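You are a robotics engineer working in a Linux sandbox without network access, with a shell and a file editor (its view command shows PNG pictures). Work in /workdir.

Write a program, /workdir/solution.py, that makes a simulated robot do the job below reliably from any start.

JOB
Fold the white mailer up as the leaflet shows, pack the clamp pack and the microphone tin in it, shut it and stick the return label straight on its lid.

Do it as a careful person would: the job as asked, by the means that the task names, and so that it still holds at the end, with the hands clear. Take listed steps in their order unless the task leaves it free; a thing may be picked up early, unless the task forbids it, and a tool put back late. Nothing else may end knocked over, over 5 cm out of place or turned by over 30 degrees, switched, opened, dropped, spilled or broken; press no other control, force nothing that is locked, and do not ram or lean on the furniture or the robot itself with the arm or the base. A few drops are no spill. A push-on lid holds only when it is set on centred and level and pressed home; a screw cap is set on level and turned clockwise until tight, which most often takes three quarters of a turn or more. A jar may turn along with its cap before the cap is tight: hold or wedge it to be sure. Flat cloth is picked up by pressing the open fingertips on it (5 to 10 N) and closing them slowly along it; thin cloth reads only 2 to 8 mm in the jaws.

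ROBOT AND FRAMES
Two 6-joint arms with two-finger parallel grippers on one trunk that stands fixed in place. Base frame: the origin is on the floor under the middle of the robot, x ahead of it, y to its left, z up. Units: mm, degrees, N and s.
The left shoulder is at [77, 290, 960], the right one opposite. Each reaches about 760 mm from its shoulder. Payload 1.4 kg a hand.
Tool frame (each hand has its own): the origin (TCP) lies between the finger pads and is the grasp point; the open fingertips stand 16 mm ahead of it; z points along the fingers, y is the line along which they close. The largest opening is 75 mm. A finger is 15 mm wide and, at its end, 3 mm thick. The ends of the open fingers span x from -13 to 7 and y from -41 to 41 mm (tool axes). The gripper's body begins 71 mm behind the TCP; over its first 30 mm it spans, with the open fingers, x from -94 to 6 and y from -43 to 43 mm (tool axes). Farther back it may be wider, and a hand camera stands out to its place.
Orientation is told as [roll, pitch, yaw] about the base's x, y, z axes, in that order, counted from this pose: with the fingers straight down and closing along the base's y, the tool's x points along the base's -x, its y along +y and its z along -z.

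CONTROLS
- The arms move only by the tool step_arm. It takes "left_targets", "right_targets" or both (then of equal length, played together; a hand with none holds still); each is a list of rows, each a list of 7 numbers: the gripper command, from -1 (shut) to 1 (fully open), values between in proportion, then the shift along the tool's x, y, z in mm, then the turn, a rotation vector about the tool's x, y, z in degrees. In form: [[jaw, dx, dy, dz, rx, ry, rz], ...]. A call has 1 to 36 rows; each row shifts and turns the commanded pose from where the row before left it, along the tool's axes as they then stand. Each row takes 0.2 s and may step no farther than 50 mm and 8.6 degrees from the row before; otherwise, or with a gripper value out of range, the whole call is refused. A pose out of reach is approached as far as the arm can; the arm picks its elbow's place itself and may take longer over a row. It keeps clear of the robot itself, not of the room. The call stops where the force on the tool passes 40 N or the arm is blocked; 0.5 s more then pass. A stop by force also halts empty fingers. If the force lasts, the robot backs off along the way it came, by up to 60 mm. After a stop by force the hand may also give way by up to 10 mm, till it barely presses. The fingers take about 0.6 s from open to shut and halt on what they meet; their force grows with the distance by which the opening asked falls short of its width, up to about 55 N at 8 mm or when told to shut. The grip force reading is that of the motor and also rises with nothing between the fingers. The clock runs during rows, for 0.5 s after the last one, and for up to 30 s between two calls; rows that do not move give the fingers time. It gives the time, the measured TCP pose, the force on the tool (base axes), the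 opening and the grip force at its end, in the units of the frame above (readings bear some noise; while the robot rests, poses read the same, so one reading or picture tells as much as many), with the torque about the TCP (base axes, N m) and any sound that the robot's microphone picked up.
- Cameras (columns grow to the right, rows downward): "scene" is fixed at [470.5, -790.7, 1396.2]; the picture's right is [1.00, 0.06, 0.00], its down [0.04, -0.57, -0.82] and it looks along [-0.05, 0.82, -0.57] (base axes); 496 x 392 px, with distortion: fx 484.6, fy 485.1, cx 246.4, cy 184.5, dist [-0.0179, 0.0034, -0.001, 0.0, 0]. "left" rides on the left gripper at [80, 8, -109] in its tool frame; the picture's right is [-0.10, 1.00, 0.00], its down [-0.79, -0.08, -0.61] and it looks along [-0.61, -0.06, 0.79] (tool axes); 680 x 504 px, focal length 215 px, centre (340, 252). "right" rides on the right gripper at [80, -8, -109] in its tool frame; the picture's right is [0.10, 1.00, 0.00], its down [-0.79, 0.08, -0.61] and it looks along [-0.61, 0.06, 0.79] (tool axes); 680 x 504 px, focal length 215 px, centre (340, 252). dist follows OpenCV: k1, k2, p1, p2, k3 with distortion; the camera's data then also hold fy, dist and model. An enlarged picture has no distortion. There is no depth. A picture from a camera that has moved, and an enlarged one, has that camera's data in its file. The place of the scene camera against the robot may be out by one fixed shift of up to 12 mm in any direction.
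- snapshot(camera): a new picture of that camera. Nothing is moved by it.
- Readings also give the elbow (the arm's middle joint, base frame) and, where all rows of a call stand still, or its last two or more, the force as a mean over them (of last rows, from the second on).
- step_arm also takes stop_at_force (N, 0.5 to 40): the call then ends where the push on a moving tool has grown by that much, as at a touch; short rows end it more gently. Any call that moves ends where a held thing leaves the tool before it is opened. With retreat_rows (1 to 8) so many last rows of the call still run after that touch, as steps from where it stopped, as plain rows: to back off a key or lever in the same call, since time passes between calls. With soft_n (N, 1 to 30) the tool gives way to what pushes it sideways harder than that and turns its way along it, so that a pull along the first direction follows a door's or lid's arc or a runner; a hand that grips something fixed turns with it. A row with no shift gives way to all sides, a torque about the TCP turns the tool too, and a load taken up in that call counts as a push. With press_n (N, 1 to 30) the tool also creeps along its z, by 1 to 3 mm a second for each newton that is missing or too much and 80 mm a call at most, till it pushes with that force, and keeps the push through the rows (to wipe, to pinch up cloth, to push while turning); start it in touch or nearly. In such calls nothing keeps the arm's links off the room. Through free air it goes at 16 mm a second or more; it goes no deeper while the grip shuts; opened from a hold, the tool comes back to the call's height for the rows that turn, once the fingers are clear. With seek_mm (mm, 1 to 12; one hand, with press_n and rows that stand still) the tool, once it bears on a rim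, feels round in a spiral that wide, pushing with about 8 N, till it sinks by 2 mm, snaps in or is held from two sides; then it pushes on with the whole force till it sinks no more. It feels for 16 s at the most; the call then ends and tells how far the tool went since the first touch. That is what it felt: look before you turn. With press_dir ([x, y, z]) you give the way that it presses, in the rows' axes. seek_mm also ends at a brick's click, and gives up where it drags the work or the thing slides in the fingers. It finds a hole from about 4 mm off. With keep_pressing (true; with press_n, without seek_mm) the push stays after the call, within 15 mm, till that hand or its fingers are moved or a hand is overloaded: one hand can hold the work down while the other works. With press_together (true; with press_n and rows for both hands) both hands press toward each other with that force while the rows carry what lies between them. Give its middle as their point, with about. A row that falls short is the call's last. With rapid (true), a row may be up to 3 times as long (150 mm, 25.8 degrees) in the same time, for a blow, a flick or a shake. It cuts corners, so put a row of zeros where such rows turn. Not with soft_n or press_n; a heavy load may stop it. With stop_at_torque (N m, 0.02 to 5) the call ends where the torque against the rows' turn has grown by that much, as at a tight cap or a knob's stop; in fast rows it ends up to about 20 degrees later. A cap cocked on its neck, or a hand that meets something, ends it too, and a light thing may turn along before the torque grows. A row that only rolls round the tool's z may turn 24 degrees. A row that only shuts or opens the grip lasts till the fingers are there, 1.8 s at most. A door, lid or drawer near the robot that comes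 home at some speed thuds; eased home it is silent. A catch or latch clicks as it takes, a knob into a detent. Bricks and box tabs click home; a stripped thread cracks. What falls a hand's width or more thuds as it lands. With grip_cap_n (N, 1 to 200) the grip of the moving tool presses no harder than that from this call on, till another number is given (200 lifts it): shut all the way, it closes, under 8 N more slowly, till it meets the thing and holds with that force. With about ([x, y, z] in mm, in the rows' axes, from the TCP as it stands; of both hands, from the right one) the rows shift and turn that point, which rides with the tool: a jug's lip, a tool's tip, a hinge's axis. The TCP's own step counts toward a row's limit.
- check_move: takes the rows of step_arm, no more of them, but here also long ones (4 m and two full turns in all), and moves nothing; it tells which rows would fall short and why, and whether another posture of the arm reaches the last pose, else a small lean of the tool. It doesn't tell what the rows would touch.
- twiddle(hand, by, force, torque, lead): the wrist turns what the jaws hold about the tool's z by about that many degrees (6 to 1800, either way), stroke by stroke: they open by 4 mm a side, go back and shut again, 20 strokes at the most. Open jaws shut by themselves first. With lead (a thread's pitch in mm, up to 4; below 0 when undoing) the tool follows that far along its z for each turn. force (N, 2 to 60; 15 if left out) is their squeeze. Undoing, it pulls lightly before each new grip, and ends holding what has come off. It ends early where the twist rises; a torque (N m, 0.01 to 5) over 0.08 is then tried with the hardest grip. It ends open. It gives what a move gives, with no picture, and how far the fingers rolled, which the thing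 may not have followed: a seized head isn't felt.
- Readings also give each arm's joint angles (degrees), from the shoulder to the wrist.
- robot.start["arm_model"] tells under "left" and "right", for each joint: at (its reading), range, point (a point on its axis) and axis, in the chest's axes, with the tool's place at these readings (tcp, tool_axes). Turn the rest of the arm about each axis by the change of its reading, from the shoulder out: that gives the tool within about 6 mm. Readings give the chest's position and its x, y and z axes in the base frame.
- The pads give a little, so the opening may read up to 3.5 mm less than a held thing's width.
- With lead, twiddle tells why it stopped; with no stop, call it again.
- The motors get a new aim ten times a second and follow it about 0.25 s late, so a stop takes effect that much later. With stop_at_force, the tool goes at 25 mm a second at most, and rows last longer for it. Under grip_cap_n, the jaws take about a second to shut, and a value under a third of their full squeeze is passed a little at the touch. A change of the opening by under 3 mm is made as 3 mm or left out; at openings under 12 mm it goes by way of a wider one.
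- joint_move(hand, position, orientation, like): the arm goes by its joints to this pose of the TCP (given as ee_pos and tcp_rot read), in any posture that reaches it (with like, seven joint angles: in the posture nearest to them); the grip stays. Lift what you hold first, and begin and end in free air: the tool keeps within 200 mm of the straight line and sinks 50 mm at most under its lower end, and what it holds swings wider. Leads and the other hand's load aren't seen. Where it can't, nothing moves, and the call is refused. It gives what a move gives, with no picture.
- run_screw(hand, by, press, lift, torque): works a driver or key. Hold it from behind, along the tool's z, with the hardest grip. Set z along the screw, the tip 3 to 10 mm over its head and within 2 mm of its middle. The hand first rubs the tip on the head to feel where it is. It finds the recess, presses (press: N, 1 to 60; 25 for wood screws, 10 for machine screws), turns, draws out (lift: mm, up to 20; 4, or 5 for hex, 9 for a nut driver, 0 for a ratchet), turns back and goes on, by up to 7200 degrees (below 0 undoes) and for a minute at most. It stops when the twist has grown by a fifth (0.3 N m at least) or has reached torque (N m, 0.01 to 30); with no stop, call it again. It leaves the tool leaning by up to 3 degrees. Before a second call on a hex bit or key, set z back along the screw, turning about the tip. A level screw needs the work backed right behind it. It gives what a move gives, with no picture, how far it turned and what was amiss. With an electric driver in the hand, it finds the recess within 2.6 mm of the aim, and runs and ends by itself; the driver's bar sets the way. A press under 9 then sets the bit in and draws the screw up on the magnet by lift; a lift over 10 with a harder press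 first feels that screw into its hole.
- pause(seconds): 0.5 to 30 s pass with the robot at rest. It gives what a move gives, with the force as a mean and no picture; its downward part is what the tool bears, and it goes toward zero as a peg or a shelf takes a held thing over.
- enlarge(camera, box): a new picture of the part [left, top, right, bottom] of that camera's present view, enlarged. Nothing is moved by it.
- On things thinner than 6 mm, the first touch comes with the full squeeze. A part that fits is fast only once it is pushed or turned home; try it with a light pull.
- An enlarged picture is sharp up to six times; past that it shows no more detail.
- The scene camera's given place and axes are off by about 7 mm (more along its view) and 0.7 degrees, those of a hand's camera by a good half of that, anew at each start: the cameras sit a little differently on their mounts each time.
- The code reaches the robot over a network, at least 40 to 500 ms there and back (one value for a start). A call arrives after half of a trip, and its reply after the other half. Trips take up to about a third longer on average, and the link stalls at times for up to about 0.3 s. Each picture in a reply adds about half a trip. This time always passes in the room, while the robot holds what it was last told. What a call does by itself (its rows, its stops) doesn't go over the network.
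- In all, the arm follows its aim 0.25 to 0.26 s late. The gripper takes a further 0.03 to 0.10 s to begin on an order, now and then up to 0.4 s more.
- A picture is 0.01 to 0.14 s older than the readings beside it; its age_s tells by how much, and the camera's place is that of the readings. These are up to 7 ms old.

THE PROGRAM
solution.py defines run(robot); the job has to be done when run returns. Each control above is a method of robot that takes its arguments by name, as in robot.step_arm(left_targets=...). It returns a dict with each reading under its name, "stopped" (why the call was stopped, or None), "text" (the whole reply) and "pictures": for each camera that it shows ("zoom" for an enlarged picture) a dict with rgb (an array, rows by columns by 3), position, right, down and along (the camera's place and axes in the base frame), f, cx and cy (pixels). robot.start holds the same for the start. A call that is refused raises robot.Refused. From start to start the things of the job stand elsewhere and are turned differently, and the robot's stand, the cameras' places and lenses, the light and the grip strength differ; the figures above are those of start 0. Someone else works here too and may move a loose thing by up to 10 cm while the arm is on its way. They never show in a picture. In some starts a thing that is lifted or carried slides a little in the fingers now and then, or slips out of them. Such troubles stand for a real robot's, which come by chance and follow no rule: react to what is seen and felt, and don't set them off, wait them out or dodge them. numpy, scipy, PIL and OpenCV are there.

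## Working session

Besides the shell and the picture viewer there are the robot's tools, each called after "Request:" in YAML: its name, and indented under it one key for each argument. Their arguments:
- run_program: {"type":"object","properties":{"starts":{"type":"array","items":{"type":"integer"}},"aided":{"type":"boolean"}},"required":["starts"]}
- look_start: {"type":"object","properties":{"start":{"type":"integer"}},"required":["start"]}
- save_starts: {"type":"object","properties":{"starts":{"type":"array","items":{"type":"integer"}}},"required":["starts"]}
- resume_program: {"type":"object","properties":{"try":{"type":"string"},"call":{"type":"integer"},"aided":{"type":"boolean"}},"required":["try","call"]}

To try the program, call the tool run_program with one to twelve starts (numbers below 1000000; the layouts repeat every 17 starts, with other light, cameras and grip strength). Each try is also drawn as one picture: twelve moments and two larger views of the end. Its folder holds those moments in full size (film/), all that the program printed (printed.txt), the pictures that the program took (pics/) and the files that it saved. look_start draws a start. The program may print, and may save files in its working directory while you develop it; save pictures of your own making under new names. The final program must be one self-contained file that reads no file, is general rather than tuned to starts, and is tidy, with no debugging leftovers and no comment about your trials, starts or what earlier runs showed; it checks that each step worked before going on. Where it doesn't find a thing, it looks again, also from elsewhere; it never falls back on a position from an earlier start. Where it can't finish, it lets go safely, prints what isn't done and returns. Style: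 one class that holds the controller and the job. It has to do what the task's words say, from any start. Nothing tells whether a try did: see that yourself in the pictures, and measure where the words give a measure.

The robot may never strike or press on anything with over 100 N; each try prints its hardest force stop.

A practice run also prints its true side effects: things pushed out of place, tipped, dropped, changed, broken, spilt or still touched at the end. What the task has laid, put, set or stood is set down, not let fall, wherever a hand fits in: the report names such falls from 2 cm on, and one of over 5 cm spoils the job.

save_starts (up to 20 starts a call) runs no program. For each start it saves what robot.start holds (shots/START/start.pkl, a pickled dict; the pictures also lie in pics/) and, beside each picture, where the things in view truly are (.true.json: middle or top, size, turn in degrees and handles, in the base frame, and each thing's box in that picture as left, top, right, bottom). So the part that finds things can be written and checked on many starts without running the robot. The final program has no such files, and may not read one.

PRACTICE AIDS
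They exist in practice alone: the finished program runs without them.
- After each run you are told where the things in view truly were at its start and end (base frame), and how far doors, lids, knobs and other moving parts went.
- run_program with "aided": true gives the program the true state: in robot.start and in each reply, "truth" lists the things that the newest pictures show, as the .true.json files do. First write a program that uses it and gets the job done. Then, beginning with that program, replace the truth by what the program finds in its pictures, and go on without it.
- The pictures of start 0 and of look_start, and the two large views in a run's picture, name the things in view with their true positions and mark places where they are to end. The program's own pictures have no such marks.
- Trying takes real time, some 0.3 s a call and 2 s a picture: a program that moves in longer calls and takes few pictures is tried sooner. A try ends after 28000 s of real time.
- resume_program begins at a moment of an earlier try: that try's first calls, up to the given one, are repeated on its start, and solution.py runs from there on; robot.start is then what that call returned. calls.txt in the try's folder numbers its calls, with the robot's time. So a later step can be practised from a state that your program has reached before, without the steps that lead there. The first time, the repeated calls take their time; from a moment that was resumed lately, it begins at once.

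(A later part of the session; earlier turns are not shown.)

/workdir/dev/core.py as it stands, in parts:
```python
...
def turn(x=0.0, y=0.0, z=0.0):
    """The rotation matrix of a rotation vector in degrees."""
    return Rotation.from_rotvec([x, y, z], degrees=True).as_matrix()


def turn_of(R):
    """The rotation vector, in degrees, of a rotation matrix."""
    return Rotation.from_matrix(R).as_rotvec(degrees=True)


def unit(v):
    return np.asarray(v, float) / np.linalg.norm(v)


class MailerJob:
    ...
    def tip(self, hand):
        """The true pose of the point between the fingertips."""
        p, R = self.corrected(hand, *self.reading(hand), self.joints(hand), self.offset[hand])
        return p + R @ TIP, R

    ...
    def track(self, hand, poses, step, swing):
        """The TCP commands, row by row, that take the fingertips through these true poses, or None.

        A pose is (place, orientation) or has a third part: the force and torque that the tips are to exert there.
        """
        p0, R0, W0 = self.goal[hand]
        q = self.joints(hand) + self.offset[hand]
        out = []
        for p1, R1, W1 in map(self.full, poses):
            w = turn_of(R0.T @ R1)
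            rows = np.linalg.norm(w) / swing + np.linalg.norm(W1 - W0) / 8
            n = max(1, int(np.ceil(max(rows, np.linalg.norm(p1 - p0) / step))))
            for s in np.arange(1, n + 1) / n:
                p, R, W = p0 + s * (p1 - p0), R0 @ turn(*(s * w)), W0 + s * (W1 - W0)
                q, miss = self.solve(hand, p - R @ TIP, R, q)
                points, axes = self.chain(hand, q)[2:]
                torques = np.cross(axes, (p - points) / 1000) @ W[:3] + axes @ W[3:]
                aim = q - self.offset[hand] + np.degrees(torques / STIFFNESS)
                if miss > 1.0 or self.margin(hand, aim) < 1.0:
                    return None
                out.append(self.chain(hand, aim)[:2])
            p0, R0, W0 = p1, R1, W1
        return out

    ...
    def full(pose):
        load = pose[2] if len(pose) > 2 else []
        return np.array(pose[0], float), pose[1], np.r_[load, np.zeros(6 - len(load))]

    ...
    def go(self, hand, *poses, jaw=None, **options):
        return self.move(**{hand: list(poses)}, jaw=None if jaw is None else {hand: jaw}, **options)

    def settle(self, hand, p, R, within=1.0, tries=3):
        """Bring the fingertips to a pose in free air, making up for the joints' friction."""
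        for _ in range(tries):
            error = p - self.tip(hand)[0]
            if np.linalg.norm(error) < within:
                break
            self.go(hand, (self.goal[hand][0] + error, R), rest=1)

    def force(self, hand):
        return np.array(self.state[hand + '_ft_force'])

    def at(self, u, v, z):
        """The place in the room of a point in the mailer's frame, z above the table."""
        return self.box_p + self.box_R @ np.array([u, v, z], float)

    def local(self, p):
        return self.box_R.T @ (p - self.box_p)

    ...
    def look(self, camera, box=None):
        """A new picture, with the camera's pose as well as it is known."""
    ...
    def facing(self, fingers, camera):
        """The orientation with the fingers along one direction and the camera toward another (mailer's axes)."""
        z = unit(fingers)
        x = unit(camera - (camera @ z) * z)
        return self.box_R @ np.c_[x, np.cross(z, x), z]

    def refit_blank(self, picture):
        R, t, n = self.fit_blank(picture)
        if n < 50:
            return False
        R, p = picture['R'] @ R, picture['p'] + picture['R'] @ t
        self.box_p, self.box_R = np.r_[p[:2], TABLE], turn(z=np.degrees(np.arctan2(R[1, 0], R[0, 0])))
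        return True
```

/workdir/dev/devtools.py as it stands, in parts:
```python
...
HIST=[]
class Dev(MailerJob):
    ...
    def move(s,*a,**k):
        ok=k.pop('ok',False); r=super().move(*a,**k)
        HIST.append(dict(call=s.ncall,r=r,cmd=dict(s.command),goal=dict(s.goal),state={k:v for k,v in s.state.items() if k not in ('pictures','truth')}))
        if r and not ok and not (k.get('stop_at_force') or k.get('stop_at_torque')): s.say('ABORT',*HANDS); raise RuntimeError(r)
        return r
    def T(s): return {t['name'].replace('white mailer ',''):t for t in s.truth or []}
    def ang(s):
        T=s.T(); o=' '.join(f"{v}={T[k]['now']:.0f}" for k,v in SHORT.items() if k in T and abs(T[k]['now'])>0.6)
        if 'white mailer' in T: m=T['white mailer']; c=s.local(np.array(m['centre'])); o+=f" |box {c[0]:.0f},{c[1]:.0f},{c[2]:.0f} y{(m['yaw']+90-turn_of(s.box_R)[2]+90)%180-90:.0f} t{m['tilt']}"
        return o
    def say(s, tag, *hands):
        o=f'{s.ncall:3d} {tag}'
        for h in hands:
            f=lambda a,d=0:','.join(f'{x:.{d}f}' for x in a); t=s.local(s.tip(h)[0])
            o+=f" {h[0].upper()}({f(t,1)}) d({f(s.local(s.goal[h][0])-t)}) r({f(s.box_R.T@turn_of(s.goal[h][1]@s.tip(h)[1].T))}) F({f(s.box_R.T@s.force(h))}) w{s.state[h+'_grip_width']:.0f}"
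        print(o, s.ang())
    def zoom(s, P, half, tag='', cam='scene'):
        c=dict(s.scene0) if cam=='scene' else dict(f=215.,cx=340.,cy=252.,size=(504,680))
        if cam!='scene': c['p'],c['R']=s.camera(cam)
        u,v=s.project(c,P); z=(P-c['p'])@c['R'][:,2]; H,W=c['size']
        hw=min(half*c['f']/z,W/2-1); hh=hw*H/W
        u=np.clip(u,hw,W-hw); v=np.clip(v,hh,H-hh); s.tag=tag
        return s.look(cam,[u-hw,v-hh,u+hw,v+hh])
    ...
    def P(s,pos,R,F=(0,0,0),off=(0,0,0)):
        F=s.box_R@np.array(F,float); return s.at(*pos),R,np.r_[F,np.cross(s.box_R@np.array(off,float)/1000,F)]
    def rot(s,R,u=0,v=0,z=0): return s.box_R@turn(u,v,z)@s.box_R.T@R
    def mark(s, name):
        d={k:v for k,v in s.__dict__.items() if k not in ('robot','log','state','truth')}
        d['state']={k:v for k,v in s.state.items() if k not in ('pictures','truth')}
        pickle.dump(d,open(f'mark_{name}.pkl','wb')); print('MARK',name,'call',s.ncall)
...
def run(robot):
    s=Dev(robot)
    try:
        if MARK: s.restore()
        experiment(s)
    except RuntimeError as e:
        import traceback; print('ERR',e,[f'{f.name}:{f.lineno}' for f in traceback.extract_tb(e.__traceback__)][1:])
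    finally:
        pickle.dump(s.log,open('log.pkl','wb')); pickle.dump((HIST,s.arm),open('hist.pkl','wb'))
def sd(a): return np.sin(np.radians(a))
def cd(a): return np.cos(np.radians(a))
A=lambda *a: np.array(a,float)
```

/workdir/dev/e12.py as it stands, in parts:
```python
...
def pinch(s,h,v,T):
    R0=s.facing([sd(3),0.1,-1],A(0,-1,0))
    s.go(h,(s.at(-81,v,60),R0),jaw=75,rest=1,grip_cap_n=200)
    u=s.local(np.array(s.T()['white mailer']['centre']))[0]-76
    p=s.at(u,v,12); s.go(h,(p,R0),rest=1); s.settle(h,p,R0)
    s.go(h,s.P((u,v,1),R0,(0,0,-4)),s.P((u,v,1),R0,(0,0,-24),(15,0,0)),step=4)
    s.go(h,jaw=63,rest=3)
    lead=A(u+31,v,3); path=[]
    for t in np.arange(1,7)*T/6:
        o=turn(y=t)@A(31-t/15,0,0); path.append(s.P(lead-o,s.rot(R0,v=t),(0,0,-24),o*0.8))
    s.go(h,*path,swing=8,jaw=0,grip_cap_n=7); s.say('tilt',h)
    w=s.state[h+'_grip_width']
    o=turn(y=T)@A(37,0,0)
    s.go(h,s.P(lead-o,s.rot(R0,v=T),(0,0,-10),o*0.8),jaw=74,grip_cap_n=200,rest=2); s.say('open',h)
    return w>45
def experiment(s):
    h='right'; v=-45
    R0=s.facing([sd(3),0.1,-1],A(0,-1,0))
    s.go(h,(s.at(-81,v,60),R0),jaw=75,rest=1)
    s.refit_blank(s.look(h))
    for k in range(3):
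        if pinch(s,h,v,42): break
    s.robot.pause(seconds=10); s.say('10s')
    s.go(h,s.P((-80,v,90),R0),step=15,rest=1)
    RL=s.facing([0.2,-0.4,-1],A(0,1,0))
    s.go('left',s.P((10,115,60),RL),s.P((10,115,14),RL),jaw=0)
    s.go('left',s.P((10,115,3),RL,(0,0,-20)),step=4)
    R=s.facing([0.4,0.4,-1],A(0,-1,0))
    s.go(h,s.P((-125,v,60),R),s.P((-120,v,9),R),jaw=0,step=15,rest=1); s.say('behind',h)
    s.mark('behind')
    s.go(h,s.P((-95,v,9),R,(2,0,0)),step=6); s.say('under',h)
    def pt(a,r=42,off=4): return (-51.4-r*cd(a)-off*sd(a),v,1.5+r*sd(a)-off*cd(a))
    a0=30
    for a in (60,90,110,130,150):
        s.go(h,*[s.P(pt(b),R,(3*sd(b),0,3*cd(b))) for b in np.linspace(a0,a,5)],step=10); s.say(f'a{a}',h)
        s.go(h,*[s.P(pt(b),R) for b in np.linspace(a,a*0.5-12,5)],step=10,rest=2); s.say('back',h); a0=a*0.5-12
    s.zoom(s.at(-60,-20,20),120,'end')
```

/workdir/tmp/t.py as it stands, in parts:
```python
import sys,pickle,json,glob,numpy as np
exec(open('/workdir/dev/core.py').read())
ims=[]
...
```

Request:
resume_program:
  try: "009_start0"
  call: 35
  aided: true

```text
start 0: the program ran to its end; ended at 91 s after 15 calls; force stops 1, the hardest at 40 N; side effects: none; picture: runs/019_start0/film.png
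truly, at the start (base frame, mm): white mailer middle [432.0, -7.0, 741.0], turned -121.0 degrees; clamp pack middle [454.0, 276.0, 752.0], turned -25.0 degrees; white mailer inside top [435.0, -9.0, 743.0], turned -121.0 degrees; microphone tin middle [500.0, 360.0, 752.0], turned -29.0 degrees; return label middle [460.0, -315.0, 815.0], turned -101.0 degrees; white mailer left front ear middle [417.0, 122.0, 741.0], turned to -0.0 degrees (shut 90.0, open 0.0); white mailer front wall middle [364.0, 35.0, 741.0], turned to 0.0 degrees (shut 90.0, open 0.0); white mailer right front ear middle [312.0, -54.0, 741.0], turned to -0.0 degrees (shut 90.0, open 0.0); white mailer right wall top middle [358.0, -130.0, 741.0], turned to -0.0 degrees (shut 90.0, open 0.0); white mailer right inner wall middle [342.0, -156.0, 741.0], turned to -0.0 degrees (shut 90.0, open 0.0); white mailer left outer wall middle [490.0, 89.0, 741.0], turned to -0.0 degrees (shut 90.0, open 0.0); white mailer right outer wall middle [374.0, -103.0, 741.0], turned to -0.0 degrees (shut 90.0, open 0.0); white mailer left wall top middle [506.0, 117.0, 741.0], turned to -0.0 degrees (shut 90.0, open 0.0); white mailer left inner wall middle [522.0, 143.0, 741.0], turned to -0.0 degrees (shut 90.0, open 0.0); white mailer right back ear middle [446.0, -135.0, 741.0], turned to 0.0 degrees (shut 90.0, open 0.0); loan tray middle [477.0, 318.0, 744.0], turned -29.0 degrees
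truly, at the end (base frame, mm): white mailer middle [432.0, -7.0, 741.0], turned -121.0 degrees; clamp pack middle [454.0, 276.0, 752.0], turned -25.0 degrees; white mailer inside top [435.0, -9.0, 743.0], turned -121.0 degrees; microphone tin middle [500.0, 360.0, 752.0], turned -29.0 degrees; return label middle [460.0, -315.0, 815.0], turned -101.0 degrees; white mailer left outer wall middle [489.0, 89.0, 742.0], turned to 0.0 degrees (shut 90.0, open 0.0); white mailer left wall top middle [505.0, 117.0, 742.0], turned to 1.0 degrees (shut 90.0, open 0.0); white mailer left inner wall middle [521.0, 143.0, 742.0], turned to -0.0 degrees (shut 90.0, open 0.0); white mailer left back ear middle [552.0, 41.0, 742.0], turned to 0.2 degrees (shut 90.0, open 0.0); white mailer left front ear middle [417.0, 121.0, 749.0], turned to 0.3 degrees (shut 90.0, open 0.0); white mailer front wall middle [364.0, 33.0, 749.0], turned to 16.4 degrees (shut 90.0, open 0.0); white mailer right front ear middle [313.0, -56.0, 749.0], turned to 0.0 degrees (shut 90.0, open 0.0); white mailer right outer wall middle [375.0, -103.0, 742.0], turned to 0.2 degrees (shut 90.0, open 0.0); white mailer back wall middle [501.0, -48.0, 742.0], turned to 0.0 degrees (shut 90.0, open 0.0); white mailer left lid wing middle [616.0, -8.0, 742.0], turned to 0.0 degrees (shut 90.0, open 0.0); white mailer right wall top middle [359.0, -131.0, 742.0], turned to -0.0 degrees (shut 90.0, open 0.0)
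truly, parts that move: white mailer left front ear turns from 90 (shut) to 0 (open) degrees: -0 at the start, -0 to 0.3 on the way, 0.3 at the end; white mailer front wall turns from 90 (shut) to 0 (open) degrees: 0 at the start, 0 to 42.3 on the way, 16.4 at the end; white mailer right front ear turns from 90 (shut) to 0 (open) degrees: -0 at the start, -0 to -0 on the way, 0 at the end; white mailer right wall top turns from 90 (shut) to 0 (open) degrees: -0 at the start, -0 to -0 on the way, -0 at the end; white mailer right inner wall turns from 90 (shut) to 0 (open) degrees: -0 at the start, -0 to -0 on the way, -0 at the end; white mailer left outer wall turns from 90 (shut) to 0 (open) degrees: -0 at the start, -0 to 0.2 on the way, 0 at the end; white mailer right outer wall turns from 90 (shut) to 0 (open) degrees: -0 at the start, -0 to 0.2 on the way, 0.2 at the end; white mailer left wall top turns from 90 (shut) to 0 (open) degrees: -0 at the start, -0 to 1 on the way, 1 at the end
 45 tilt R(-68.7,-49.4,18.1) d(3,4,4) r(2,2,-1) F(-3,1,21) w56 F=42 |box -0,6,1 y1 t0
 46 open R(-76.2,-48.4,27.4) d(4,3,0) r(1,-0,-0) F(2,3,10) w74 F=16 |box -0,6,2 y1 t0
 47 10s F=16 |box -0,6,1 y1 t0
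   ! 50 stopped in row 3 (left hand): the force on the tool passed its limit at 40 N (the readings are from after the stop); the commanded pose is now the measured one
 50 ABORT L(5.0,116.8,7.4) d(0,0,0) r(0,0,0) F(-0,1,1) w0 R(-80.5,-46.7,85.7) d(0,2,4) r(1,-1,-0) F(0,-1,1) w75 F=16 Lt=1 |box 0,5,1 y1 t0
ERR stopped in row 3 (left hand): the force on the tool passed its limit at 40 N (the readings are from after the stop); the commanded pose is now the measured one ['experiment:456', 'go:175', 'move:381']
```

```bash
cd /workdir; python3 - <<'E'
t=open('dev/devtools.py').read()
t=t.replace("        HIST.append(","        s.snap()\n        HIST.append(")
t=t.replace("HIST=[]","HIST=[]; SNAP={}")
t=t.replace("    def mark(s","""    def snap(s):
        d={k:v for k,v in s.__dict__.items() if k not in ('robot','log','state','truth')}
        d['state']={k:v for k,v in s.state.items() if k not in ('pictures','truth','arm_model')}
        SNAP[s.ncall]=pickle.dumps(d)
    def mark(s""")
t=t.replace("pickle.dump((HIST","pickle.dump(SNAP,open('snap.pkl','wb')); pickle.dump((HIST")
t=t.replace("        print(o, s.ang())","        print(o, s.ang()); s.snap()")
open('dev/devtools.py','w').write(t)
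t=open('dev/core.py').read()
t=t.replace("rows = np.linalg.norm(w) / swing + np.linalg.norm(W1 - W0) / 8","rows = np.linalg.norm(w) / swing + np.linalg.norm(W1 - W0) / 5")
t=t.replace("    def force(self, hand):",'''    def touch(self, hand, p, R, load):
        """The end of a path that comes gently onto a surface at p and then leans on it with this load."""
        load = self.full((p, R, load))[2]
        way = unit(load[:3])
        return ([(p - d * way, R) for d in (14, 9, 5, 2)] + [(p, R, load * 3 / np.linalg.norm(load[:3]))] * 3
                + [(p, R, load)])

    def force(self, hand):''')
open('dev/core.py','w').write(t)
E
cat > mk.py <<'E'
import sys,base64,glob,pickle
# mk.py exp.py [mark.pkl | run:call]
src=open('/workdir/dev/core.py').read()+open('/workdir/dev/devtools.py').read()
mark=b''
if len(sys.argv)>2:
    a=sys.argv[2]
    if ':' in a:
        r,c=a.split(':'); d=sorted(glob.glob('/workdir/runs/'+r+'*'))[-1]; S=pickle.load(open(d+'/snap.pkl','rb')); mark=S[int(c)]
    else: mark=open(a,'rb').read()
src+=f'\nMARK={base64.b64encode(mark).decode()!r}\n'+open(sys.argv[1]).read()
compile(src,'solution.py','exec'); open('/workdir/solution.py','w').write(src)
E
python3 - <<'E'
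t=open('/workdir/dev/e12.py').read()
t=t.replace("s.go(h,s.P((u,v,1),R0,(0,0,-4)),s.P((u,v,1),R0,(0,0,-24),(15,0,0)),step=4)","s.go(h,*s.touch(h,*s.P((u,v,1),R0,(0,0,-24),(15,0,0)))[2:])")
t=t.replace("""    s.go('left',s.P((10,115,60),RL),s.P((10,115,14),RL),jaw=0)
    s.go('left',s.P((10,115,3),RL,(0,0,-20)),step=4)""","""    s.go('left',s.P((10,115,60),RL),*s.touch('left',*s.P((10,115,4),RL,(0,0,-20))),jaw=0)""")
t=t.replace("    s.robot.pause(seconds=10); s.say('10s')\n","")
open('/workdir/dev/e12.py','w').write(t)
E
python3 mk.py dev/e12.py tmp/cal0.pkl
```

```text
(no output)
```

Request:
resume_program:
  try: "009_start0"
  call: 35
  aided: true

```text
start 0: the program ran to its end; ended at 112 s after 26 calls; force stops 0; side effects: ml box left side is still touched; picture: runs/020_start0/film.png
truly, at the start (base frame, mm): white mailer middle [432.0, -7.0, 741.0], turned -121.0 degrees; clamp pack middle [454.0, 276.0, 752.0], turned -25.0 degrees; white mailer inside top [435.0, -9.0, 743.0], turned -121.0 degrees; microphone tin middle [500.0, 360.0, 752.0], turned -29.0 degrees; return label middle [460.0, -315.0, 815.0], turned -101.0 degrees; white mailer left front ear middle [417.0, 122.0, 741.0], turned to -0.0 degrees (shut 90.0, open 0.0); white mailer front wall middle [364.0, 35.0, 741.0], turned to 0.0 degrees (shut 90.0, open 0.0); white mailer right front ear middle [312.0, -54.0, 741.0], turned to -0.0 degrees (shut 90.0, open 0.0); white mailer right wall top middle [358.0, -130.0, 741.0], turned to -0.0 degrees (shut 90.0, open 0.0); white mailer right inner wall middle [342.0, -156.0, 741.0], turned to -0.0 degrees (shut 90.0, open 0.0); white mailer left outer wall middle [490.0, 89.0, 741.0], turned to -0.0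 degrees (shut 90.0, open 0.0); white mailer right outer wall middle [374.0, -103.0, 741.0], turned to -0.0 degrees (shut 90.0, open 0.0); white mailer left wall top middle [506.0, 117.0, 741.0], turned to -0.0 degrees (shut 90.0, open 0.0); white mailer left inner wall middle [522.0, 143.0, 741.0], turned to -0.0 degrees (shut 90.0, open 0.0); white mailer right back ear middle [446.0, -135.0, 741.0], turned to 0.0 degrees (shut 90.0, open 0.0); loan tray middle [477.0, 318.0, 744.0], turned -29.0 degrees
truly, at the end (base frame, mm): white mailer middle [460.0, -25.0, 742.0], turned -108.0 degrees; clamp pack middle [454.0, 276.0, 752.0], turned -25.0 degrees; white mailer inside top [464.0, -26.0, 743.0], turned -108.0 degrees; microphone tin middle [500.0, 360.0, 752.0], turned -29.0 degrees; return label middle [460.0, -315.0, 815.0], turned -101.0 degrees; white mailer left outer wall middle [495.0, 82.0, 741.0], turned to -0.0 degrees (shut 90.0, open 0.0); white mailer left wall top middle [505.0, 112.0, 741.0], turned to 0.3 degrees (shut 90.0, open 0.0); white mailer left inner wall middle [514.0, 141.0, 742.0], turned to -0.0 degrees (shut 90.0, open 0.0); white mailer front wall middle [386.0, -1.0, 750.0], turned to 18.1 degrees (shut 90.0, open 0.0); white mailer left back ear middle [567.0, 48.0, 742.0], turned to 1.0 degrees (shut 90.0, open 0.0); white mailer left front ear middle [418.0, 96.0, 750.0], turned to 1.2 degrees (shut 90.0, open 0.0); white mailer right front ear middle [356.0, -99.0, 750.0], turned to -0.0 degrees (shut 90.0, open 0.0); white mailer back wall middle [537.0, -50.0, 742.0], turned to 0.0 degrees (shut 90.0, open 0.0); white mailer left lid wing middle [640.0, 14.0, 742.0], turned to 1.3 degrees (shut 90.0, open 0.0); white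 mailer right outer wall middle [426.0, -132.0, 742.0], turned to -0.0 degrees (shut 90.0, open 0.0); white mailer right wall top middle [416.0, -162.0, 742.0], turned to -0.0 degrees (shut 90.0, open 0.0)
truly, parts that move: white mailer left front ear turns from 90 (shut) to 0 (open) degrees: -0 at the start, -0 to 1.2 on the way, 1.2 at the end; white mailer front wall turns from 90 (shut) to 0 (open) degrees: 0 at the start, 0 to 42.8 on the way, 18.1 at the end; white mailer right front ear turns from 90 (shut) to 0 (open) degrees: -0 at the start, -0 to -0 on the way, -0 at the end; white mailer right wall top turns from 90 (shut) to 0 (open) degrees: -0 at the start, -0 to -0 on the way, -0 at the end; white mailer right inner wall turns from 90 (shut) to 0 (open) degrees: -0 at the start, -0 to -0 on the way, -0 at the end; white mailer left outer wall turns from 90 (shut) to 0 (open) degrees: -0 at the start, -0 to 3 on the way, -0 at the end; white mailer right outer wall turns from 90 (shut) to 0 (open) degrees: -0 at the start, -0 to 0.1 on the way, -0 at the end; white mailer left wall top turns from 90 (shut) to 0 (open) degrees: -0 at the start, -0 to 0.3 on the way, 0.3 at the end
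 45 tilt R(-68.7,-46.4,18.3) d(3,1,4) r(1,1,-1) F(-0,4,22) w56 F=43 |box -0,6,1 y1 t0
 46 open R(-75.9,-45.7,27.2) d(4,1,1) r(1,-1,-0) F(1,3,9) w73 F=17 |box -0,6,1 y1 t0
 49 behind R(-121.6,-41.1,12.0) d(2,-4,-3) r(-0,-1,0) F(-0,1,2) w0 F=17 |box 0,5,1 y1 t0
MARK behind call 49
 50 under R(-100.7,-45.2,8.3) d(6,0,1) r(0,-1,-0) F(-5,1,0) w0 F=14 |box 3,6,1 y2 t0
 51 a60 R(-78.5,-51.1,30.6) d(3,6,5) r(1,-0,0) F(-4,1,-2) w0 F=32 LBe=2 Lo=2 Lw=2 |box 14,6,5 y6 t3
 52 back R(-93.0,-42.5,14.9) d(0,-2,-4) r(-0,-0,-0) F(1,-0,1) w0 F=19 LFe=1 LBe=1 Lw=1 |box 14,6,2 y6 t0
 53 a90 R(-55.8,-53.0,34.7) d(0,8,9) r(2,0,0) F(-4,0,-3) w0 F=32 LFe=1 LBe=3 Lo=3 Lw=2 |box 34,5,6 y14 t3
 54 back R(-89.5,-44.0,26.7) d(1,-1,-6) r(-0,-1,-0) F(1,1,1) w0 F=18 LFe=1 LBe=1 Lw=1 |box 34,5,2 y14 t0
 55 a110 R(-29.6,-52.3,41.6) d(-11,7,1) r(1,2,1) F(-0,-1,0) w0 F=18 LFe=1 LBe=1 Lw=1 |box 34,5,2 y14 t0
 56 back R(-84.9,-42.6,31.9) d(0,-2,-5) r(-0,-0,-0) F(0,-2,2) w0 F=18 LFe=1 LBe=1 Lw=1 |box 34,5,2 y14 t0
 57 a130 R(-20.8,-52.6,36.4) d(-7,8,-0) r(1,1,1) F(-0,-4,2) w0 F=18 LFe=1 LBe=1 Lw=1 |box 34,5,2 y14 t0
 58 back R(-80.0,-42.9,37.1) d(0,-2,-4) r(-1,-0,-0) F(0,1,2) w0 F=18 LFe=1 LBe=1 Lw=1 |box 34,5,2 y14 t0
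 59 a150 R(-16.2,-51.9,23.7) d(-1,7,2) r(1,0,1) F(-2,-4,1) w0 F=18 LFe=1 LBe=1 |box 34,5,2 y14 t0
 60 back R(-74.3,-43.9,37.5) d(0,-1,-0) r(-0,-0,-0) F(1,1,0) w0 F=18 LFe=1 LBe=1 Lw=1 |box 34,5,2 y14 t0
```

```bash
cd /workdir; cat > dev/e13.py <<'E'
def F(s): return s.T()['front wall']['now']
def ratchet(s,h,v,T,b=12):
    R0=s.facing([0,0.1,-1],A(0,-1,0))
    u=s.local(np.array(s.T()['white mailer']['centre']))[0]-51.4+b
    lead=A(u,v,3)
    def pose(t,w,f,dz=0):
        o=turn(y=t)@A(w/2,0,0); return s.P(lead-o+A(0,0,dz),s.rot(R0,v=t),(0,0,-f),o)
    s.go(h,pose(3,75,0,8),jaw=75,grip_cap_n=200,rest=1)
    s.go(h,*s.touch(h,*pose(3,75,22))[2:])
    a=F(s); w=min(70,b+57.6*cd(a)+3)
    s.go(h,pose(3,w,22),jaw=0,grip_cap_n=7,rest=6); s.say('shut',h)
    w=s.state[h+'_grip_width']; c=57.6*sd(a)
    d=lambda t: min((abs(-(b+57.6*cd(x))*sd(t)+57.6*sd(x)*cd(t)-c),(b+57.6*cd(x))*cd(t)+57.6*sd(x)*sd(t)) for x in np.arange(a,170))[1]
    s.go(h,*[pose(t,d(t),22) for t in np.linspace(3,T,7)[1:]],swing=8); s.say('tilt',h)
    s.go(h,pose(T,75,10),jaw=75,grip_cap_n=200,rest=2); s.say('open',h)
def experiment(s):
    for k in range(4):
        ratchet(s,'right',-45,42)
    s.zoom(s.at(-60,-20,20),120,'end')
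E
python3 mk.py dev/e13.py 020:46
```

```text
(no output)
```

Request:
resume_program:
  try: "020_start0"
  call: 46
  aided: true

```text
start 0: the program ran to its end; ended at 118 s after 21 calls; force stops 0; side effects: ml box is still touched; picture: runs/021_start0/film.png
truly, at the start (base frame, mm): white mailer middle [432.0, -7.0, 741.0], turned -121.0 degrees; clamp pack middle [454.0, 276.0, 752.0], turned -25.0 degrees; white mailer inside top [435.0, -9.0, 743.0], turned -121.0 degrees; microphone tin middle [500.0, 360.0, 752.0], turned -29.0 degrees; return label middle [460.0, -315.0, 815.0], turned -101.0 degrees; white mailer left front ear middle [417.0, 122.0, 741.0], turned to -0.0 degrees (shut 90.0, open 0.0); white mailer front wall middle [364.0, 35.0, 741.0], turned to 0.0 degrees (shut 90.0, open 0.0); white mailer right front ear middle [312.0, -54.0, 741.0], turned to -0.0 degrees (shut 90.0, open 0.0); white mailer right wall top middle [358.0, -130.0, 741.0], turned to -0.0 degrees (shut 90.0, open 0.0); white mailer right inner wall middle [342.0, -156.0, 741.0], turned to -0.0 degrees (shut 90.0, open 0.0); white mailer left outer wall middle [490.0, 89.0, 741.0], turned to -0.0 degrees (shut 90.0, open 0.0); white mailer right outer wall middle [374.0, -103.0, 741.0], turned to -0.0 degrees (shut 90.0, open 0.0); white mailer left wall top middle [506.0, 117.0, 741.0], turned to -0.0 degrees (shut 90.0, open 0.0); white mailer left inner wall middle [522.0, 143.0, 741.0], turned to -0.0 degrees (shut 90.0, open 0.0); white mailer right back ear middle [446.0, -135.0, 741.0], turned to 0.0 degrees (shut 90.0, open 0.0); loan tray middle [477.0, 318.0, 744.0], turned -29.0 degrees
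truly, at the end (base frame, mm): white mailer middle [440.0, -11.0, 741.0], turned -120.0 degrees; clamp pack middle [454.0, 276.0, 752.0], turned -25.0 degrees; white mailer inside top [444.0, -13.0, 743.0], turned -120.0 degrees; microphone tin middle [500.0, 360.0, 752.0], turned -29.0 degrees; return label middle [460.0, -315.0, 815.0], turned -101.0 degrees; white mailer front wall middle [386.0, 21.0, 767.0], turned to 66.0 degrees (shut 90.0, open 0.0); white mailer right front ear middle [335.0, -68.0, 766.0], turned to 0.0 degrees (shut 90.0, open 0.0); white mailer right outer wall middle [384.0, -107.0, 742.0], turned to 0.0 degrees (shut 90.0, open 0.0); white mailer right wall top middle [368.0, -135.0, 742.0], turned to -0.0 degrees (shut 90.0, open 0.0); white mailer right inner wall middle [352.0, -162.0, 742.0], turned to -0.0 degrees (shut 90.0, open 0.0); white mailer left front ear middle [438.0, 109.0, 766.0], turned to 0.2 degrees (shut 90.0, open 0.0); white mailer back wall middle [510.0, -51.0, 742.0], turned to -0.0 degrees (shut 90.0, open 0.0); white mailer right back ear middle [457.0, -139.0, 742.0], turned to 0.0 degrees (shut 90.0, open 0.0); white mailer left outer wall middle [497.0, 86.0, 742.0], turned to 0.0 degrees (shut 90.0, open 0.0); white mailer left wall top middle [513.0, 114.0, 742.0], turned to -0.0 degrees (shut 90.0, open 0.0); white mailer left back ear middle [560.0, 38.0, 742.0], turned to 0.2 degrees (shut 90.0, open 0.0)
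truly, parts that move: white mailer left front ear turns from 90 (shut) to 0 (open) degrees: -0 at the start, -0 to 0.3 on the way, 0.2 at the end; white mailer front wall turns from 90 (shut) to 0 (open) degrees: 0 at the start, 0 to 132.3 on the way, 66 at the end; white mailer right front ear turns from 90 (shut) to 0 (open) degrees: -0 at the start, -0 to -0 on the way, 0 at the end; white mailer right wall top turns from 90 (shut) to 0 (open) degrees: -0 at the start, -0 to -0 on the way, -0 at the end; white mailer right inner wall turns from 90 (shut) to 0 (open) degrees: -0 at the start, -0 to -0 on the way, -0 at the end; white mailer left outer wall turns from 90 (shut) to 0 (open) degrees: -0 at the start, -0 to 0.2 on the way, 0 at the end; white mailer right outer wall turns from 90 (shut) to 0 (open) degrees: -0 at the start, -0 to 0.1 on the way, 0 at the end; white mailer left wall top turns from 90 (shut) to 0 (open) degrees: -0 at the start, -0 to -0 on the way, -0 at the end
 49 shut R(-76.1,-48.7,3.3) d(2,4,2) r(1,-0,-0) F(-1,-1,21) w61 F=17 |box 1,6,1 y1 t0
 50 tilt R(-66.6,-49.1,19.3) d(5,4,4) r(1,1,-1) F(-4,-2,20) w53 F=57 |box 2,5,1 y1 t0
 51 open R(-73.9,-48.4,29.4) d(6,3,-1) r(1,-1,0) F(1,2,10) w74 F=24 |box 2,5,2 y1 t0
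 54 shut R(-72.1,-49.2,3.3) d(1,4,1) r(1,-0,-0) F(-0,-2,22) w59 F=25 |box 4,5,1 y2 t0
 55 tilt R(-60.6,-49.2,17.9) d(2,4,4) r(1,2,-1) F(-5,-5,23) w49 F=65 |box 7,6,1 y2 t0
 56 open R(-69.3,-48.2,29.5) d(4,3,-1) r(1,-1,0) F(2,4,10) w74 F=30 |box 7,6,2 y2 t0
 59 shut R(-62.9,-50.0,2.7) d(-2,5,2) r(1,1,-0) F(0,-1,21) w53 F=38 |box 8,7,1 y2 t0
 60 tilt R(-40.8,-48.6,6.5) d(-12,4,14) r(0,4,-2) F(0,-0,17) w14 F=115 |box 10,7,1 y2 t0
 61 open R(-62.7,-47.9,29.2) d(2,3,-1) r(1,-1,0) F(3,3,10) w74 F=60 |box 10,7,1 y2 t0
 64 shut R(-52.2,-49.1,2.4) d(1,4,2) r(1,0,-0) F(-1,-2,21) w36 F=63 |box 9,6,1 y2 t0
 65 tilt R(-33.8,-48.8,2.8) d(1,4,3) r(1,1,-1) F(-4,-5,23) w2 F=132 |box 9,6,1 y2 t0
 66 open R(-60.9,-47.3,29.9) d(4,2,-2) r(0,-2,1) F(3,3,10) w74 F=66 |box 9,6,1 y2 t0
```

```bash
cd /workdir
python3 - <<'E'
t=open('/workdir/dev/devtools.py').read()
t=t.replace("    def snap(s):","""    def sync(s,off=(0,5)):
        m=s.T()['white mailer']; y=turn_of(s.box_R)[2]; s.box_R=turn(z=y+(m['yaw']+90-1-y+90)%180-90); s.box_p=np.array(m['centre'][:2]+[740.])-turn(z=-31)@np.r_[off,0]
    def snap(s):""")
open('/workdir/dev/devtools.py','w').write(t)
E
cat > dev/e14.py <<'E'
def experiment(s):
    s.sync(); v=10
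    RH=s.facing([0,0.45,-1],A(0,-1,0))
    s.go('right',s.P((-40,-45,100),RH),s.P((78,-15,60),RH),*s.touch('right',*s.P((78,-15,4),RH,(0,0,-25))),jaw=75); s.say('hold','right')
    h='left'; R=s.facing([0.45,-0.2,-1],A(0,1,0))
    s.go(h,s.P((-100,v+30,90),R),s.P((-85,v+20,38),R),jaw=0,rest=1); s.say('behind',h)
    v=25
    def pt(a,r=42,off=4): return (-51.4-r*cd(a)-off*sd(a),v,1.5+r*sd(a)-off*cd(a))
    a0=60
    for a,f in ((90,4),(130,7),(150,8),(165,9),(178,12)):
        s.go(h,*[s.P(pt(b),R,(f*sd(b)*(b-50)/(a-50),0,f*cd(b)*(b-50)/(a-50))) for b in np.linspace(a0,a,6)],step=10); s.say(f'a{a}',h)
        if a>140:
            s.go(h,*[s.P(pt(b),R) for b in np.linspace(a,55,8)],step=10,rest=2); s.say('back',h); a0=60
        else: a0=a
    s.zoom(s.at(-60,-20,20),120,'end')
E
python3 mk.py dev/e14.py 021:66
```

```text
(no output)
```

Request:
resume_program:
  try: "021_start0"
  call: 66
  aided: true

```text
start 0: the program ran to its end; ended at 152 s after 11 calls; force stops 0; side effects: ml box is still touched; ml box front is still touched; ml box lid is still touched; picture: runs/022_start0/film.png
truly, at the start (base frame, mm): white mailer middle [432.0, -7.0, 741.0], turned -121.0 degrees; clamp pack middle [454.0, 276.0, 752.0], turned -25.0 degrees; white mailer inside top [435.0, -9.0, 743.0], turned -121.0 degrees; microphone tin middle [500.0, 360.0, 752.0], turned -29.0 degrees; return label middle [460.0, -315.0, 815.0], turned -101.0 degrees; white mailer left front ear middle [417.0, 122.0, 741.0], turned to -0.0 degrees (shut 90.0, open 0.0); white mailer front wall middle [364.0, 35.0, 741.0], turned to 0.0 degrees (shut 90.0, open 0.0); white mailer right front ear middle [312.0, -54.0, 741.0], turned to -0.0 degrees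 (shut 90.0, open 0.0); white mailer right wall top middle [358.0, -130.0, 741.0], turned to -0.0 degrees (shut 90.0, open 0.0); white mailer right inner wall middle [342.0, -156.0, 741.0], turned to -0.0 degrees (shut 90.0, open 0.0); white mailer left outer wall middle [490.0, 89.0, 741.0], turned to -0.0 degrees (shut 90.0, open 0.0); white mailer right outer wall middle [374.0, -103.0, 741.0], turned to -0.0 degrees (shut 90.0, open 0.0); white mailer left wall top middle [506.0, 117.0, 741.0], turned to -0.0 degrees (shut 90.0, open 0.0); white mailer left inner wall middle [522.0, 143.0, 741.0], turned to -0.0 degrees (shut 90.0, open 0.0); white mailer right back ear middle [446.0, -135.0, 741.0], turned to 0.0 degrees (shut 90.0, open 0.0); loan tray middle [477.0, 318.0, 744.0], turned -29.0 degrees
truly, at the end (base frame, mm): white mailer middle [442.0, -13.0, 741.0], turned -120.0 degrees; clamp pack middle [454.0, 276.0, 752.0], turned -25.0 degrees; white mailer inside top [445.0, -15.0, 743.0], turned -120.0 degrees; microphone tin middle [500.0, 360.0, 752.0], turned -29.0 degrees; return label middle [460.0, -315.0, 815.0], turned -101.0 degrees; white mailer back wall middle [511.0, -53.0, 741.0], turned to -0.0 degrees (shut 90.0, open 0.0); white mailer front wall middle [381.0, 22.0, 763.0], turned to 49.1 degrees (shut 90.0, open 0.0); white mailer left front ear middle [432.0, 110.0, 762.0], turned to 0.2 degrees (shut 90.0, open 0.0); white mailer right back ear middle [459.0, -141.0, 742.0], turned to 0.0 degrees (shut 90.0, open 0.0); white mailer lid middle [579.0, -91.0, 741.0], turned to 0.0 degrees (shut 90.0, open 0.0); white mailer right lid wing middle [534.0, -172.0, 742.0], turned to 0.0 degrees (shut 90.0, open 0.0); white mailer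 right outer wall middle [386.0, -110.0, 742.0], turned to 0.0 degrees (shut 90.0, open 0.0); white mailer left back ear middle [561.0, 37.0, 742.0], turned to 0.2 degrees (shut 90.0, open 0.0); white mailer left outer wall middle [497.0, 84.0, 742.0], turned to 0.0 degrees (shut 90.0, open 0.0); white mailer right front ear middle [331.0, -67.0, 762.0], turned to 0.0 degrees (shut 90.0, open 0.0); white mailer right wall top middle [370.0, -138.0, 742.0], turned to -0.0 degrees (shut 90.0, open 0.0)
truly, parts that move: white mailer left front ear turns from 90 (shut) to 0 (open) degrees: -0 at the start, -0 to 0.3 on the way, 0.2 at the end; white mailer front wall turns from 90 (shut) to 0 (open) degrees: 0 at the start, 0 to 132.3 on the way, 49.1 at the end; white mailer right front ear turns from 90 (shut) to 0 (open) degrees: -0 at the start, -0 to -0 on the way, 0 at the end; white mailer right wall top turns from 90 (shut) to 0 (open) degrees: -0 at the start, -0 to -0 on the way, -0 at the end; white mailer right inner wall turns from 90 (shut) to 0 (open) degrees: -0 at the start, -0 to -0 on the way, -0 at the end; white mailer left outer wall turns from 90 (shut) to 0 (open) degrees: -0 at the start, -0 to 0.2 on the way, 0 at the end; white mailer right outer wall turns from 90 (shut) to 0 (open) degrees: -0 at the start, -0 to 0.1 on the way, 0 at the end; white mailer left wall top turns from 90 (shut) to 0 (open) degrees: -0 at the start, -0 to -0 on the way, -0 at the end
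 67 hold R(72.4,-23.7,-2.1) d(6,9,6) r(2,-1,0) F(-2,1,24) w75 F=66 |box 3,4,1 y1 t0
 68 behind L(-89.2,30.8,37.9) d(4,-1,0) r(-0,-0,0) F(-3,1,1) w0 F=66 |box 3,4,1 y1 t0
 69 a90 L(-40.2,23.4,56.7) d(-15,2,-13) r(0,4,-0) F(-4,0,1) w0 F=102 |box 3,4,1 y1 t0
 70 a130 L(-6.7,22.5,45.7) d(-21,3,-9) r(0,5,1) F(-5,-0,1) w0 F=66 |box 3,4,1 y1 t0
 71 a150 L(-19.6,24.7,16.0) d(3,0,10) r(-0,-0,1) F(-2,0,0) w0 F=66 |box 3,4,1 y1 t0
 72 back L(-73.8,25.4,34.7) d(-5,-0,-1) r(0,1,0) F(3,0,-0) w0 F=50 |box 3,4,1 y1 t0
 73 a165 L(-27.8,26.3,3.9) d(16,-1,12) r(-0,-3,-0) F(-6,0,6) w0 F=50 |box 3,4,1 y1 t0
 74 back L(-74.2,24.4,34.0) d(-5,1,-0) r(0,1,0) F(3,-0,-1) w0 F=48 |box 3,4,1 y1 t0
 75 a178 L(-30.7,26.4,2.5) d(21,-1,4) r(-0,-4,-0) F(-4,-1,16) w0 F=50 |box 3,4,1 y1 t0
 76 back L(-73.6,24.7,34.8) d(-5,0,-1) r(0,1,0) F(4,0,-1) w0 F=49 |box 3,4,1 y1 t0
```

```bash
cd /workdir; cat > dev/e14.py <<'E'
def experiment(s):
    h='left'; R=s.facing([0.45,-0.2,-1],A(0,1,0))
    v=25
    def pt(a,r=35,off=4): return (-49-r*cd(a)-off*sd(a),v,1.5+r*sd(a)-off*cd(a))
    a0=55
    for a,f in ((90,1.5),(130,3),(150,4),(165,5),(178,8)):
        s.go(h,*[s.P(pt(b),R,(f*sd(b)*(b-50)/(a-50),0,f*cd(b)*(b-50)/(a-50))) for b in np.linspace(a0,a,6)],step=10); s.say(f'a{a}',h)
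        if a>140:
            s.go(h,*[s.P(pt(b),R) for b in np.linspace(a,55,8)],step=10,rest=2); s.say('back',h); a0=60
        else: a0=a
    s.zoom(s.at(-60,-20,20),120,'end')
E
python3 mk.py dev/e14.py 022:68
```

```text
(no output)
```

Request:
resume_program:
  try: "022_start0"
  call: 68
  aided: true

```text
start 0: the program ran to its end; ended at 150 s after 9 calls; force stops 0; side effects: ml box is still touched; ml box lid is still touched; picture: runs/023_start0/film.png
truly, at the start (base frame, mm): white mailer middle [432.0, -7.0, 741.0], turned -121.0 degrees; clamp pack middle [454.0, 276.0, 752.0], turned -25.0 degrees; white mailer inside top [435.0, -9.0, 743.0], turned -121.0 degrees; microphone tin middle [500.0, 360.0, 752.0], turned -29.0 degrees; return label middle [460.0, -315.0, 815.0], turned -101.0 degrees; white mailer left front ear middle [417.0, 122.0, 741.0], turned to -0.0 degrees (shut 90.0, open 0.0); white mailer front wall middle [364.0, 35.0, 741.0], turned to 0.0 degrees (shut 90.0, open 0.0); white mailer right front ear middle [312.0, -54.0, 741.0], turned to -0.0 degrees (shut 90.0, open 0.0); white mailer right wall top middle [358.0, -130.0, 741.0], turned to -0.0 degrees (shut 90.0, open 0.0); white mailer right inner wall middle [342.0, -156.0, 741.0], turned to -0.0 degrees (shut 90.0, open 0.0); white mailer left outer wall middle [490.0, 89.0, 741.0], turned to -0.0 degrees (shut 90.0, open 0.0); white mailer right outer wall middle [374.0, -103.0, 741.0], turned to -0.0 degrees (shut 90.0, open 0.0); white mailer left wall top middle [506.0, 117.0, 741.0], turned to -0.0 degrees (shut 90.0, open 0.0); white mailer left inner wall middle [522.0, 143.0, 741.0], turned to -0.0 degrees (shut 90.0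, open 0.0); white mailer right back ear middle [446.0, -135.0, 741.0], turned to 0.0 degrees (shut 90.0, open 0.0); loan tray middle [477.0, 318.0, 744.0], turned -29.0 degrees
truly, at the end (base frame, mm): white mailer middle [442.0, -13.0, 741.0], turned -120.0 degrees; clamp pack middle [454.0, 276.0, 752.0], turned -25.0 degrees; white mailer inside top [445.0, -15.0, 743.0], turned -120.0 degrees; microphone tin middle [500.0, 360.0, 752.0], turned -29.0 degrees; return label middle [460.0, -315.0, 815.0], turned -101.0 degrees; white mailer back wall middle [511.0, -53.0, 741.0], turned to -0.0 degrees (shut 90.0, open 0.0); white mailer front wall middle [394.0, 15.0, 769.0], turned to 82.9 degrees (shut 90.0, open 0.0); white mailer left front ear middle [440.0, 105.0, 768.0], turned to -12.8 degrees (shut 90.0, open 0.0); white mailer right back ear middle [459.0, -141.0, 742.0], turned to 0.0 degrees (shut 90.0, open 0.0); white mailer lid middle [579.0, -91.0, 741.0], turned to 0.0 degrees (shut 90.0, open 0.0); white mailer right lid wing middle [534.0, -172.0, 742.0], turned to 0.0 degrees (shut 90.0, open 0.0); white mailer right outer wall middle [386.0, -110.0, 742.0], turned to 0.0 degrees (shut 90.0, open 0.0); white mailer left outer wall middle [497.0, 84.0, 742.0], turned to 0.0 degrees (shut 90.0, open 0.0); white mailer left back ear middle [561.0, 37.0, 742.0], turned to 0.2 degrees (shut 90.0, open 0.0); white mailer right front ear middle [339.0, -71.0, 768.0], turned to -12.8 degrees (shut 90.0, open 0.0); white mailer right wall top middle [370.0, -138.0, 742.0], turned to -0.0 degrees (shut 90.0, open 0.0)
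truly, parts that move: white mailer left front ear turns from 90 (shut) to 0 (open) degrees: -0 at the start, -22.1 to 0.2 on the way, -12.8 at the end; white mailer front wall turns from 90 (shut) to 0 (open) degrees: 0 at the start, 0 to 145.7 on the way, 82.9 at the end; white mailer right front ear turns from 90 (shut) to 0 (open) degrees: -0 at the start, -22.1 to -0 on the way, -12.8 at the end; white mailer right wall top turns from 90 (shut) to 0 (open) degrees: -0 at the start, -0 to -0 on the way, -0 at the end; white mailer right inner wall turns from 90 (shut) to 0 (open) degrees: -0 at the start, -0 to -0 on the way, -0 at the end; white mailer left outer wall turns from 90 (shut) to 0 (open) degrees: -0 at the start, -0 to -0 on the way, 0 at the end; white mailer right outer wall turns from 90 (shut) to 0 (open) degrees: -0 at the start, -0 to -0 on the way, 0 at the end; white mailer left wall top turns from 90 (shut) to 0 (open) degrees: -0 at the start, -0 to -0 on the way, -0 at the end
 69 a90 L(-55.9,25.6,37.6) d(3,-1,-1) r(-0,0,-0) F(-1,-0,0) w0 F=84 |box 3,4,1 y1 t0
 70 a130 L(-32.2,25.6,32.9) d(3,-1,-2) r(-0,0,-0) F(-6,-0,3) w0 F=123 |box 3,4,1 y1 t0
 71 a150 L(-25.7,25.5,27.1) d(5,-1,-5) r(-0,-0,-0) F(-6,-0,8) w0 F=136 LFe=-3 RFe=-3 |box 3,4,1 y1 t0
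 72 back L(-73.6,25.8,24.8) d(1,-1,3) r(-0,-1,0) F(2,0,-2) w0 F=73 LFe=-1 RFe=-1 |box 3,4,1 y1 t0
 73 a165 L(-24.5,25.2,24.4) d(8,-0,-10) r(-0,-1,-0) F(-7,-0,11) w0 F=140 LFe=-10 RFe=-10 |box 3,4,1 y1 t0
 74 back L(-72.9,26.8,23.6) d(1,-2,4) r(-0,-1,0) F(3,1,-2) w0 F=78 LFe=-1 RFe=-1 |box 3,4,1 y1 t0
 75 a178 L(-15.5,23.4,25.6) d(1,2,-19) r(-0,1,-0) F(-9,0,18) w0 F=146 LFe=-22 RFe=-22 |box 3,4,1 y1 t0
 76 back L(-73.9,24.9,23.4) d(2,0,5) r(-0,-1,0) F(2,-1,-1) w0 F=83 LFe=-13 RFe=-13 |box 3,4,1 y1 t0
```

```bash
cd /workdir
cat > dev/e15.py <<'E'
def experiment(s):
    h='right'; R0=s.facing([0.15,0,-1],A(-1,0,0))
    def truth(): m=s.T()['white mailer']; return np.array(m['centre'][:2]),m['yaw']+90
    s.go(h,s.P((0,-20,60),R0),*s.touch(h,*s.P((0,-20,4),R0,(0,0,-6))),jaw=75); s.say('down',h)
    p=s.at(0,-20,4); R=R0
    for d,a,f in ((A(-30,0,0),0,6),(A(-30,0,0),0,12),(A(0,0,0),15,6),(A(0,0,0),15,12),(A(0,30,0),0,3),(A(0,-30,0),0,6)):
        t0,y0=truth(); q0,R1=s.tip(h); p=p+d; R=turn(z=a)@R
        s.go(h,(s.goal[h][0],s.goal[h][1],A(0,0,-f)),(p,R,A(0,0,-f)+(0.5*f*unit(d) if d.any() else 0)),step=6,swing=3,rest=1)
        t1,y1=truth(); print(s.ncall,'f',f,'cmd',d[:2],a,'tip',(s.tip(h)[0]-q0)[:2],turn_of(s.tip(h)[1]@R1.T)[2].round(),'box',t1-t0,y1-y0,s.force(h))
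    s.go(h,(p+[0,0,60],R)); s.refit_blank(s.look(h)); print(s.box_p,turn_of(s.box_R)); s.sync(); print(s.box_p,turn_of(s.box_R))
    # back wall by its ear
    v=-96; R0=s.facing([-sd(3),0.1,-1],A(0,-1,0)); u=74
    s.go(h,s.P((u,v,60),R0),s.P((u,v,12),R0),rest=1); s.settle(h,s.at(u,v,12),R0)
    s.go(h,*s.touch(h,*s.P((u,v,1),R0,(0,0,-24),(-15,0,0)))[1:]); s.say('down',h)
    s.zoom(s.at(u,v,10),70,'down',cam='right')
    s.go(h,jaw=63,rest=3); s.say('pinch',h)
    lead=A(u-31,v,3); path=[]; T=45
    for t in np.arange(1,7)*T/6:
        o=turn(y=-t)@A(-31+t/15,0,0); path.append(s.P(lead-o,s.rot(R0,v=-t),(0,0,-24),o*0.8))
    s.go(h,*path,swing=8,jaw=0,grip_cap_n=7); s.say('tilt',h)
    s.zoom(s.at(u,v,20),150,'tilt')
    o=turn(y=-T)@A(-37,0,0)
    s.go(h,s.P(lead-o,s.rot(R0,v=-T),(0,0,-10),o*0.8),jaw=74,grip_cap_n=200,rest=2); s.say('open',h)
E
python3 mk.py dev/e15.py tmp/cal0.pkl
```

```text
(no output)
```

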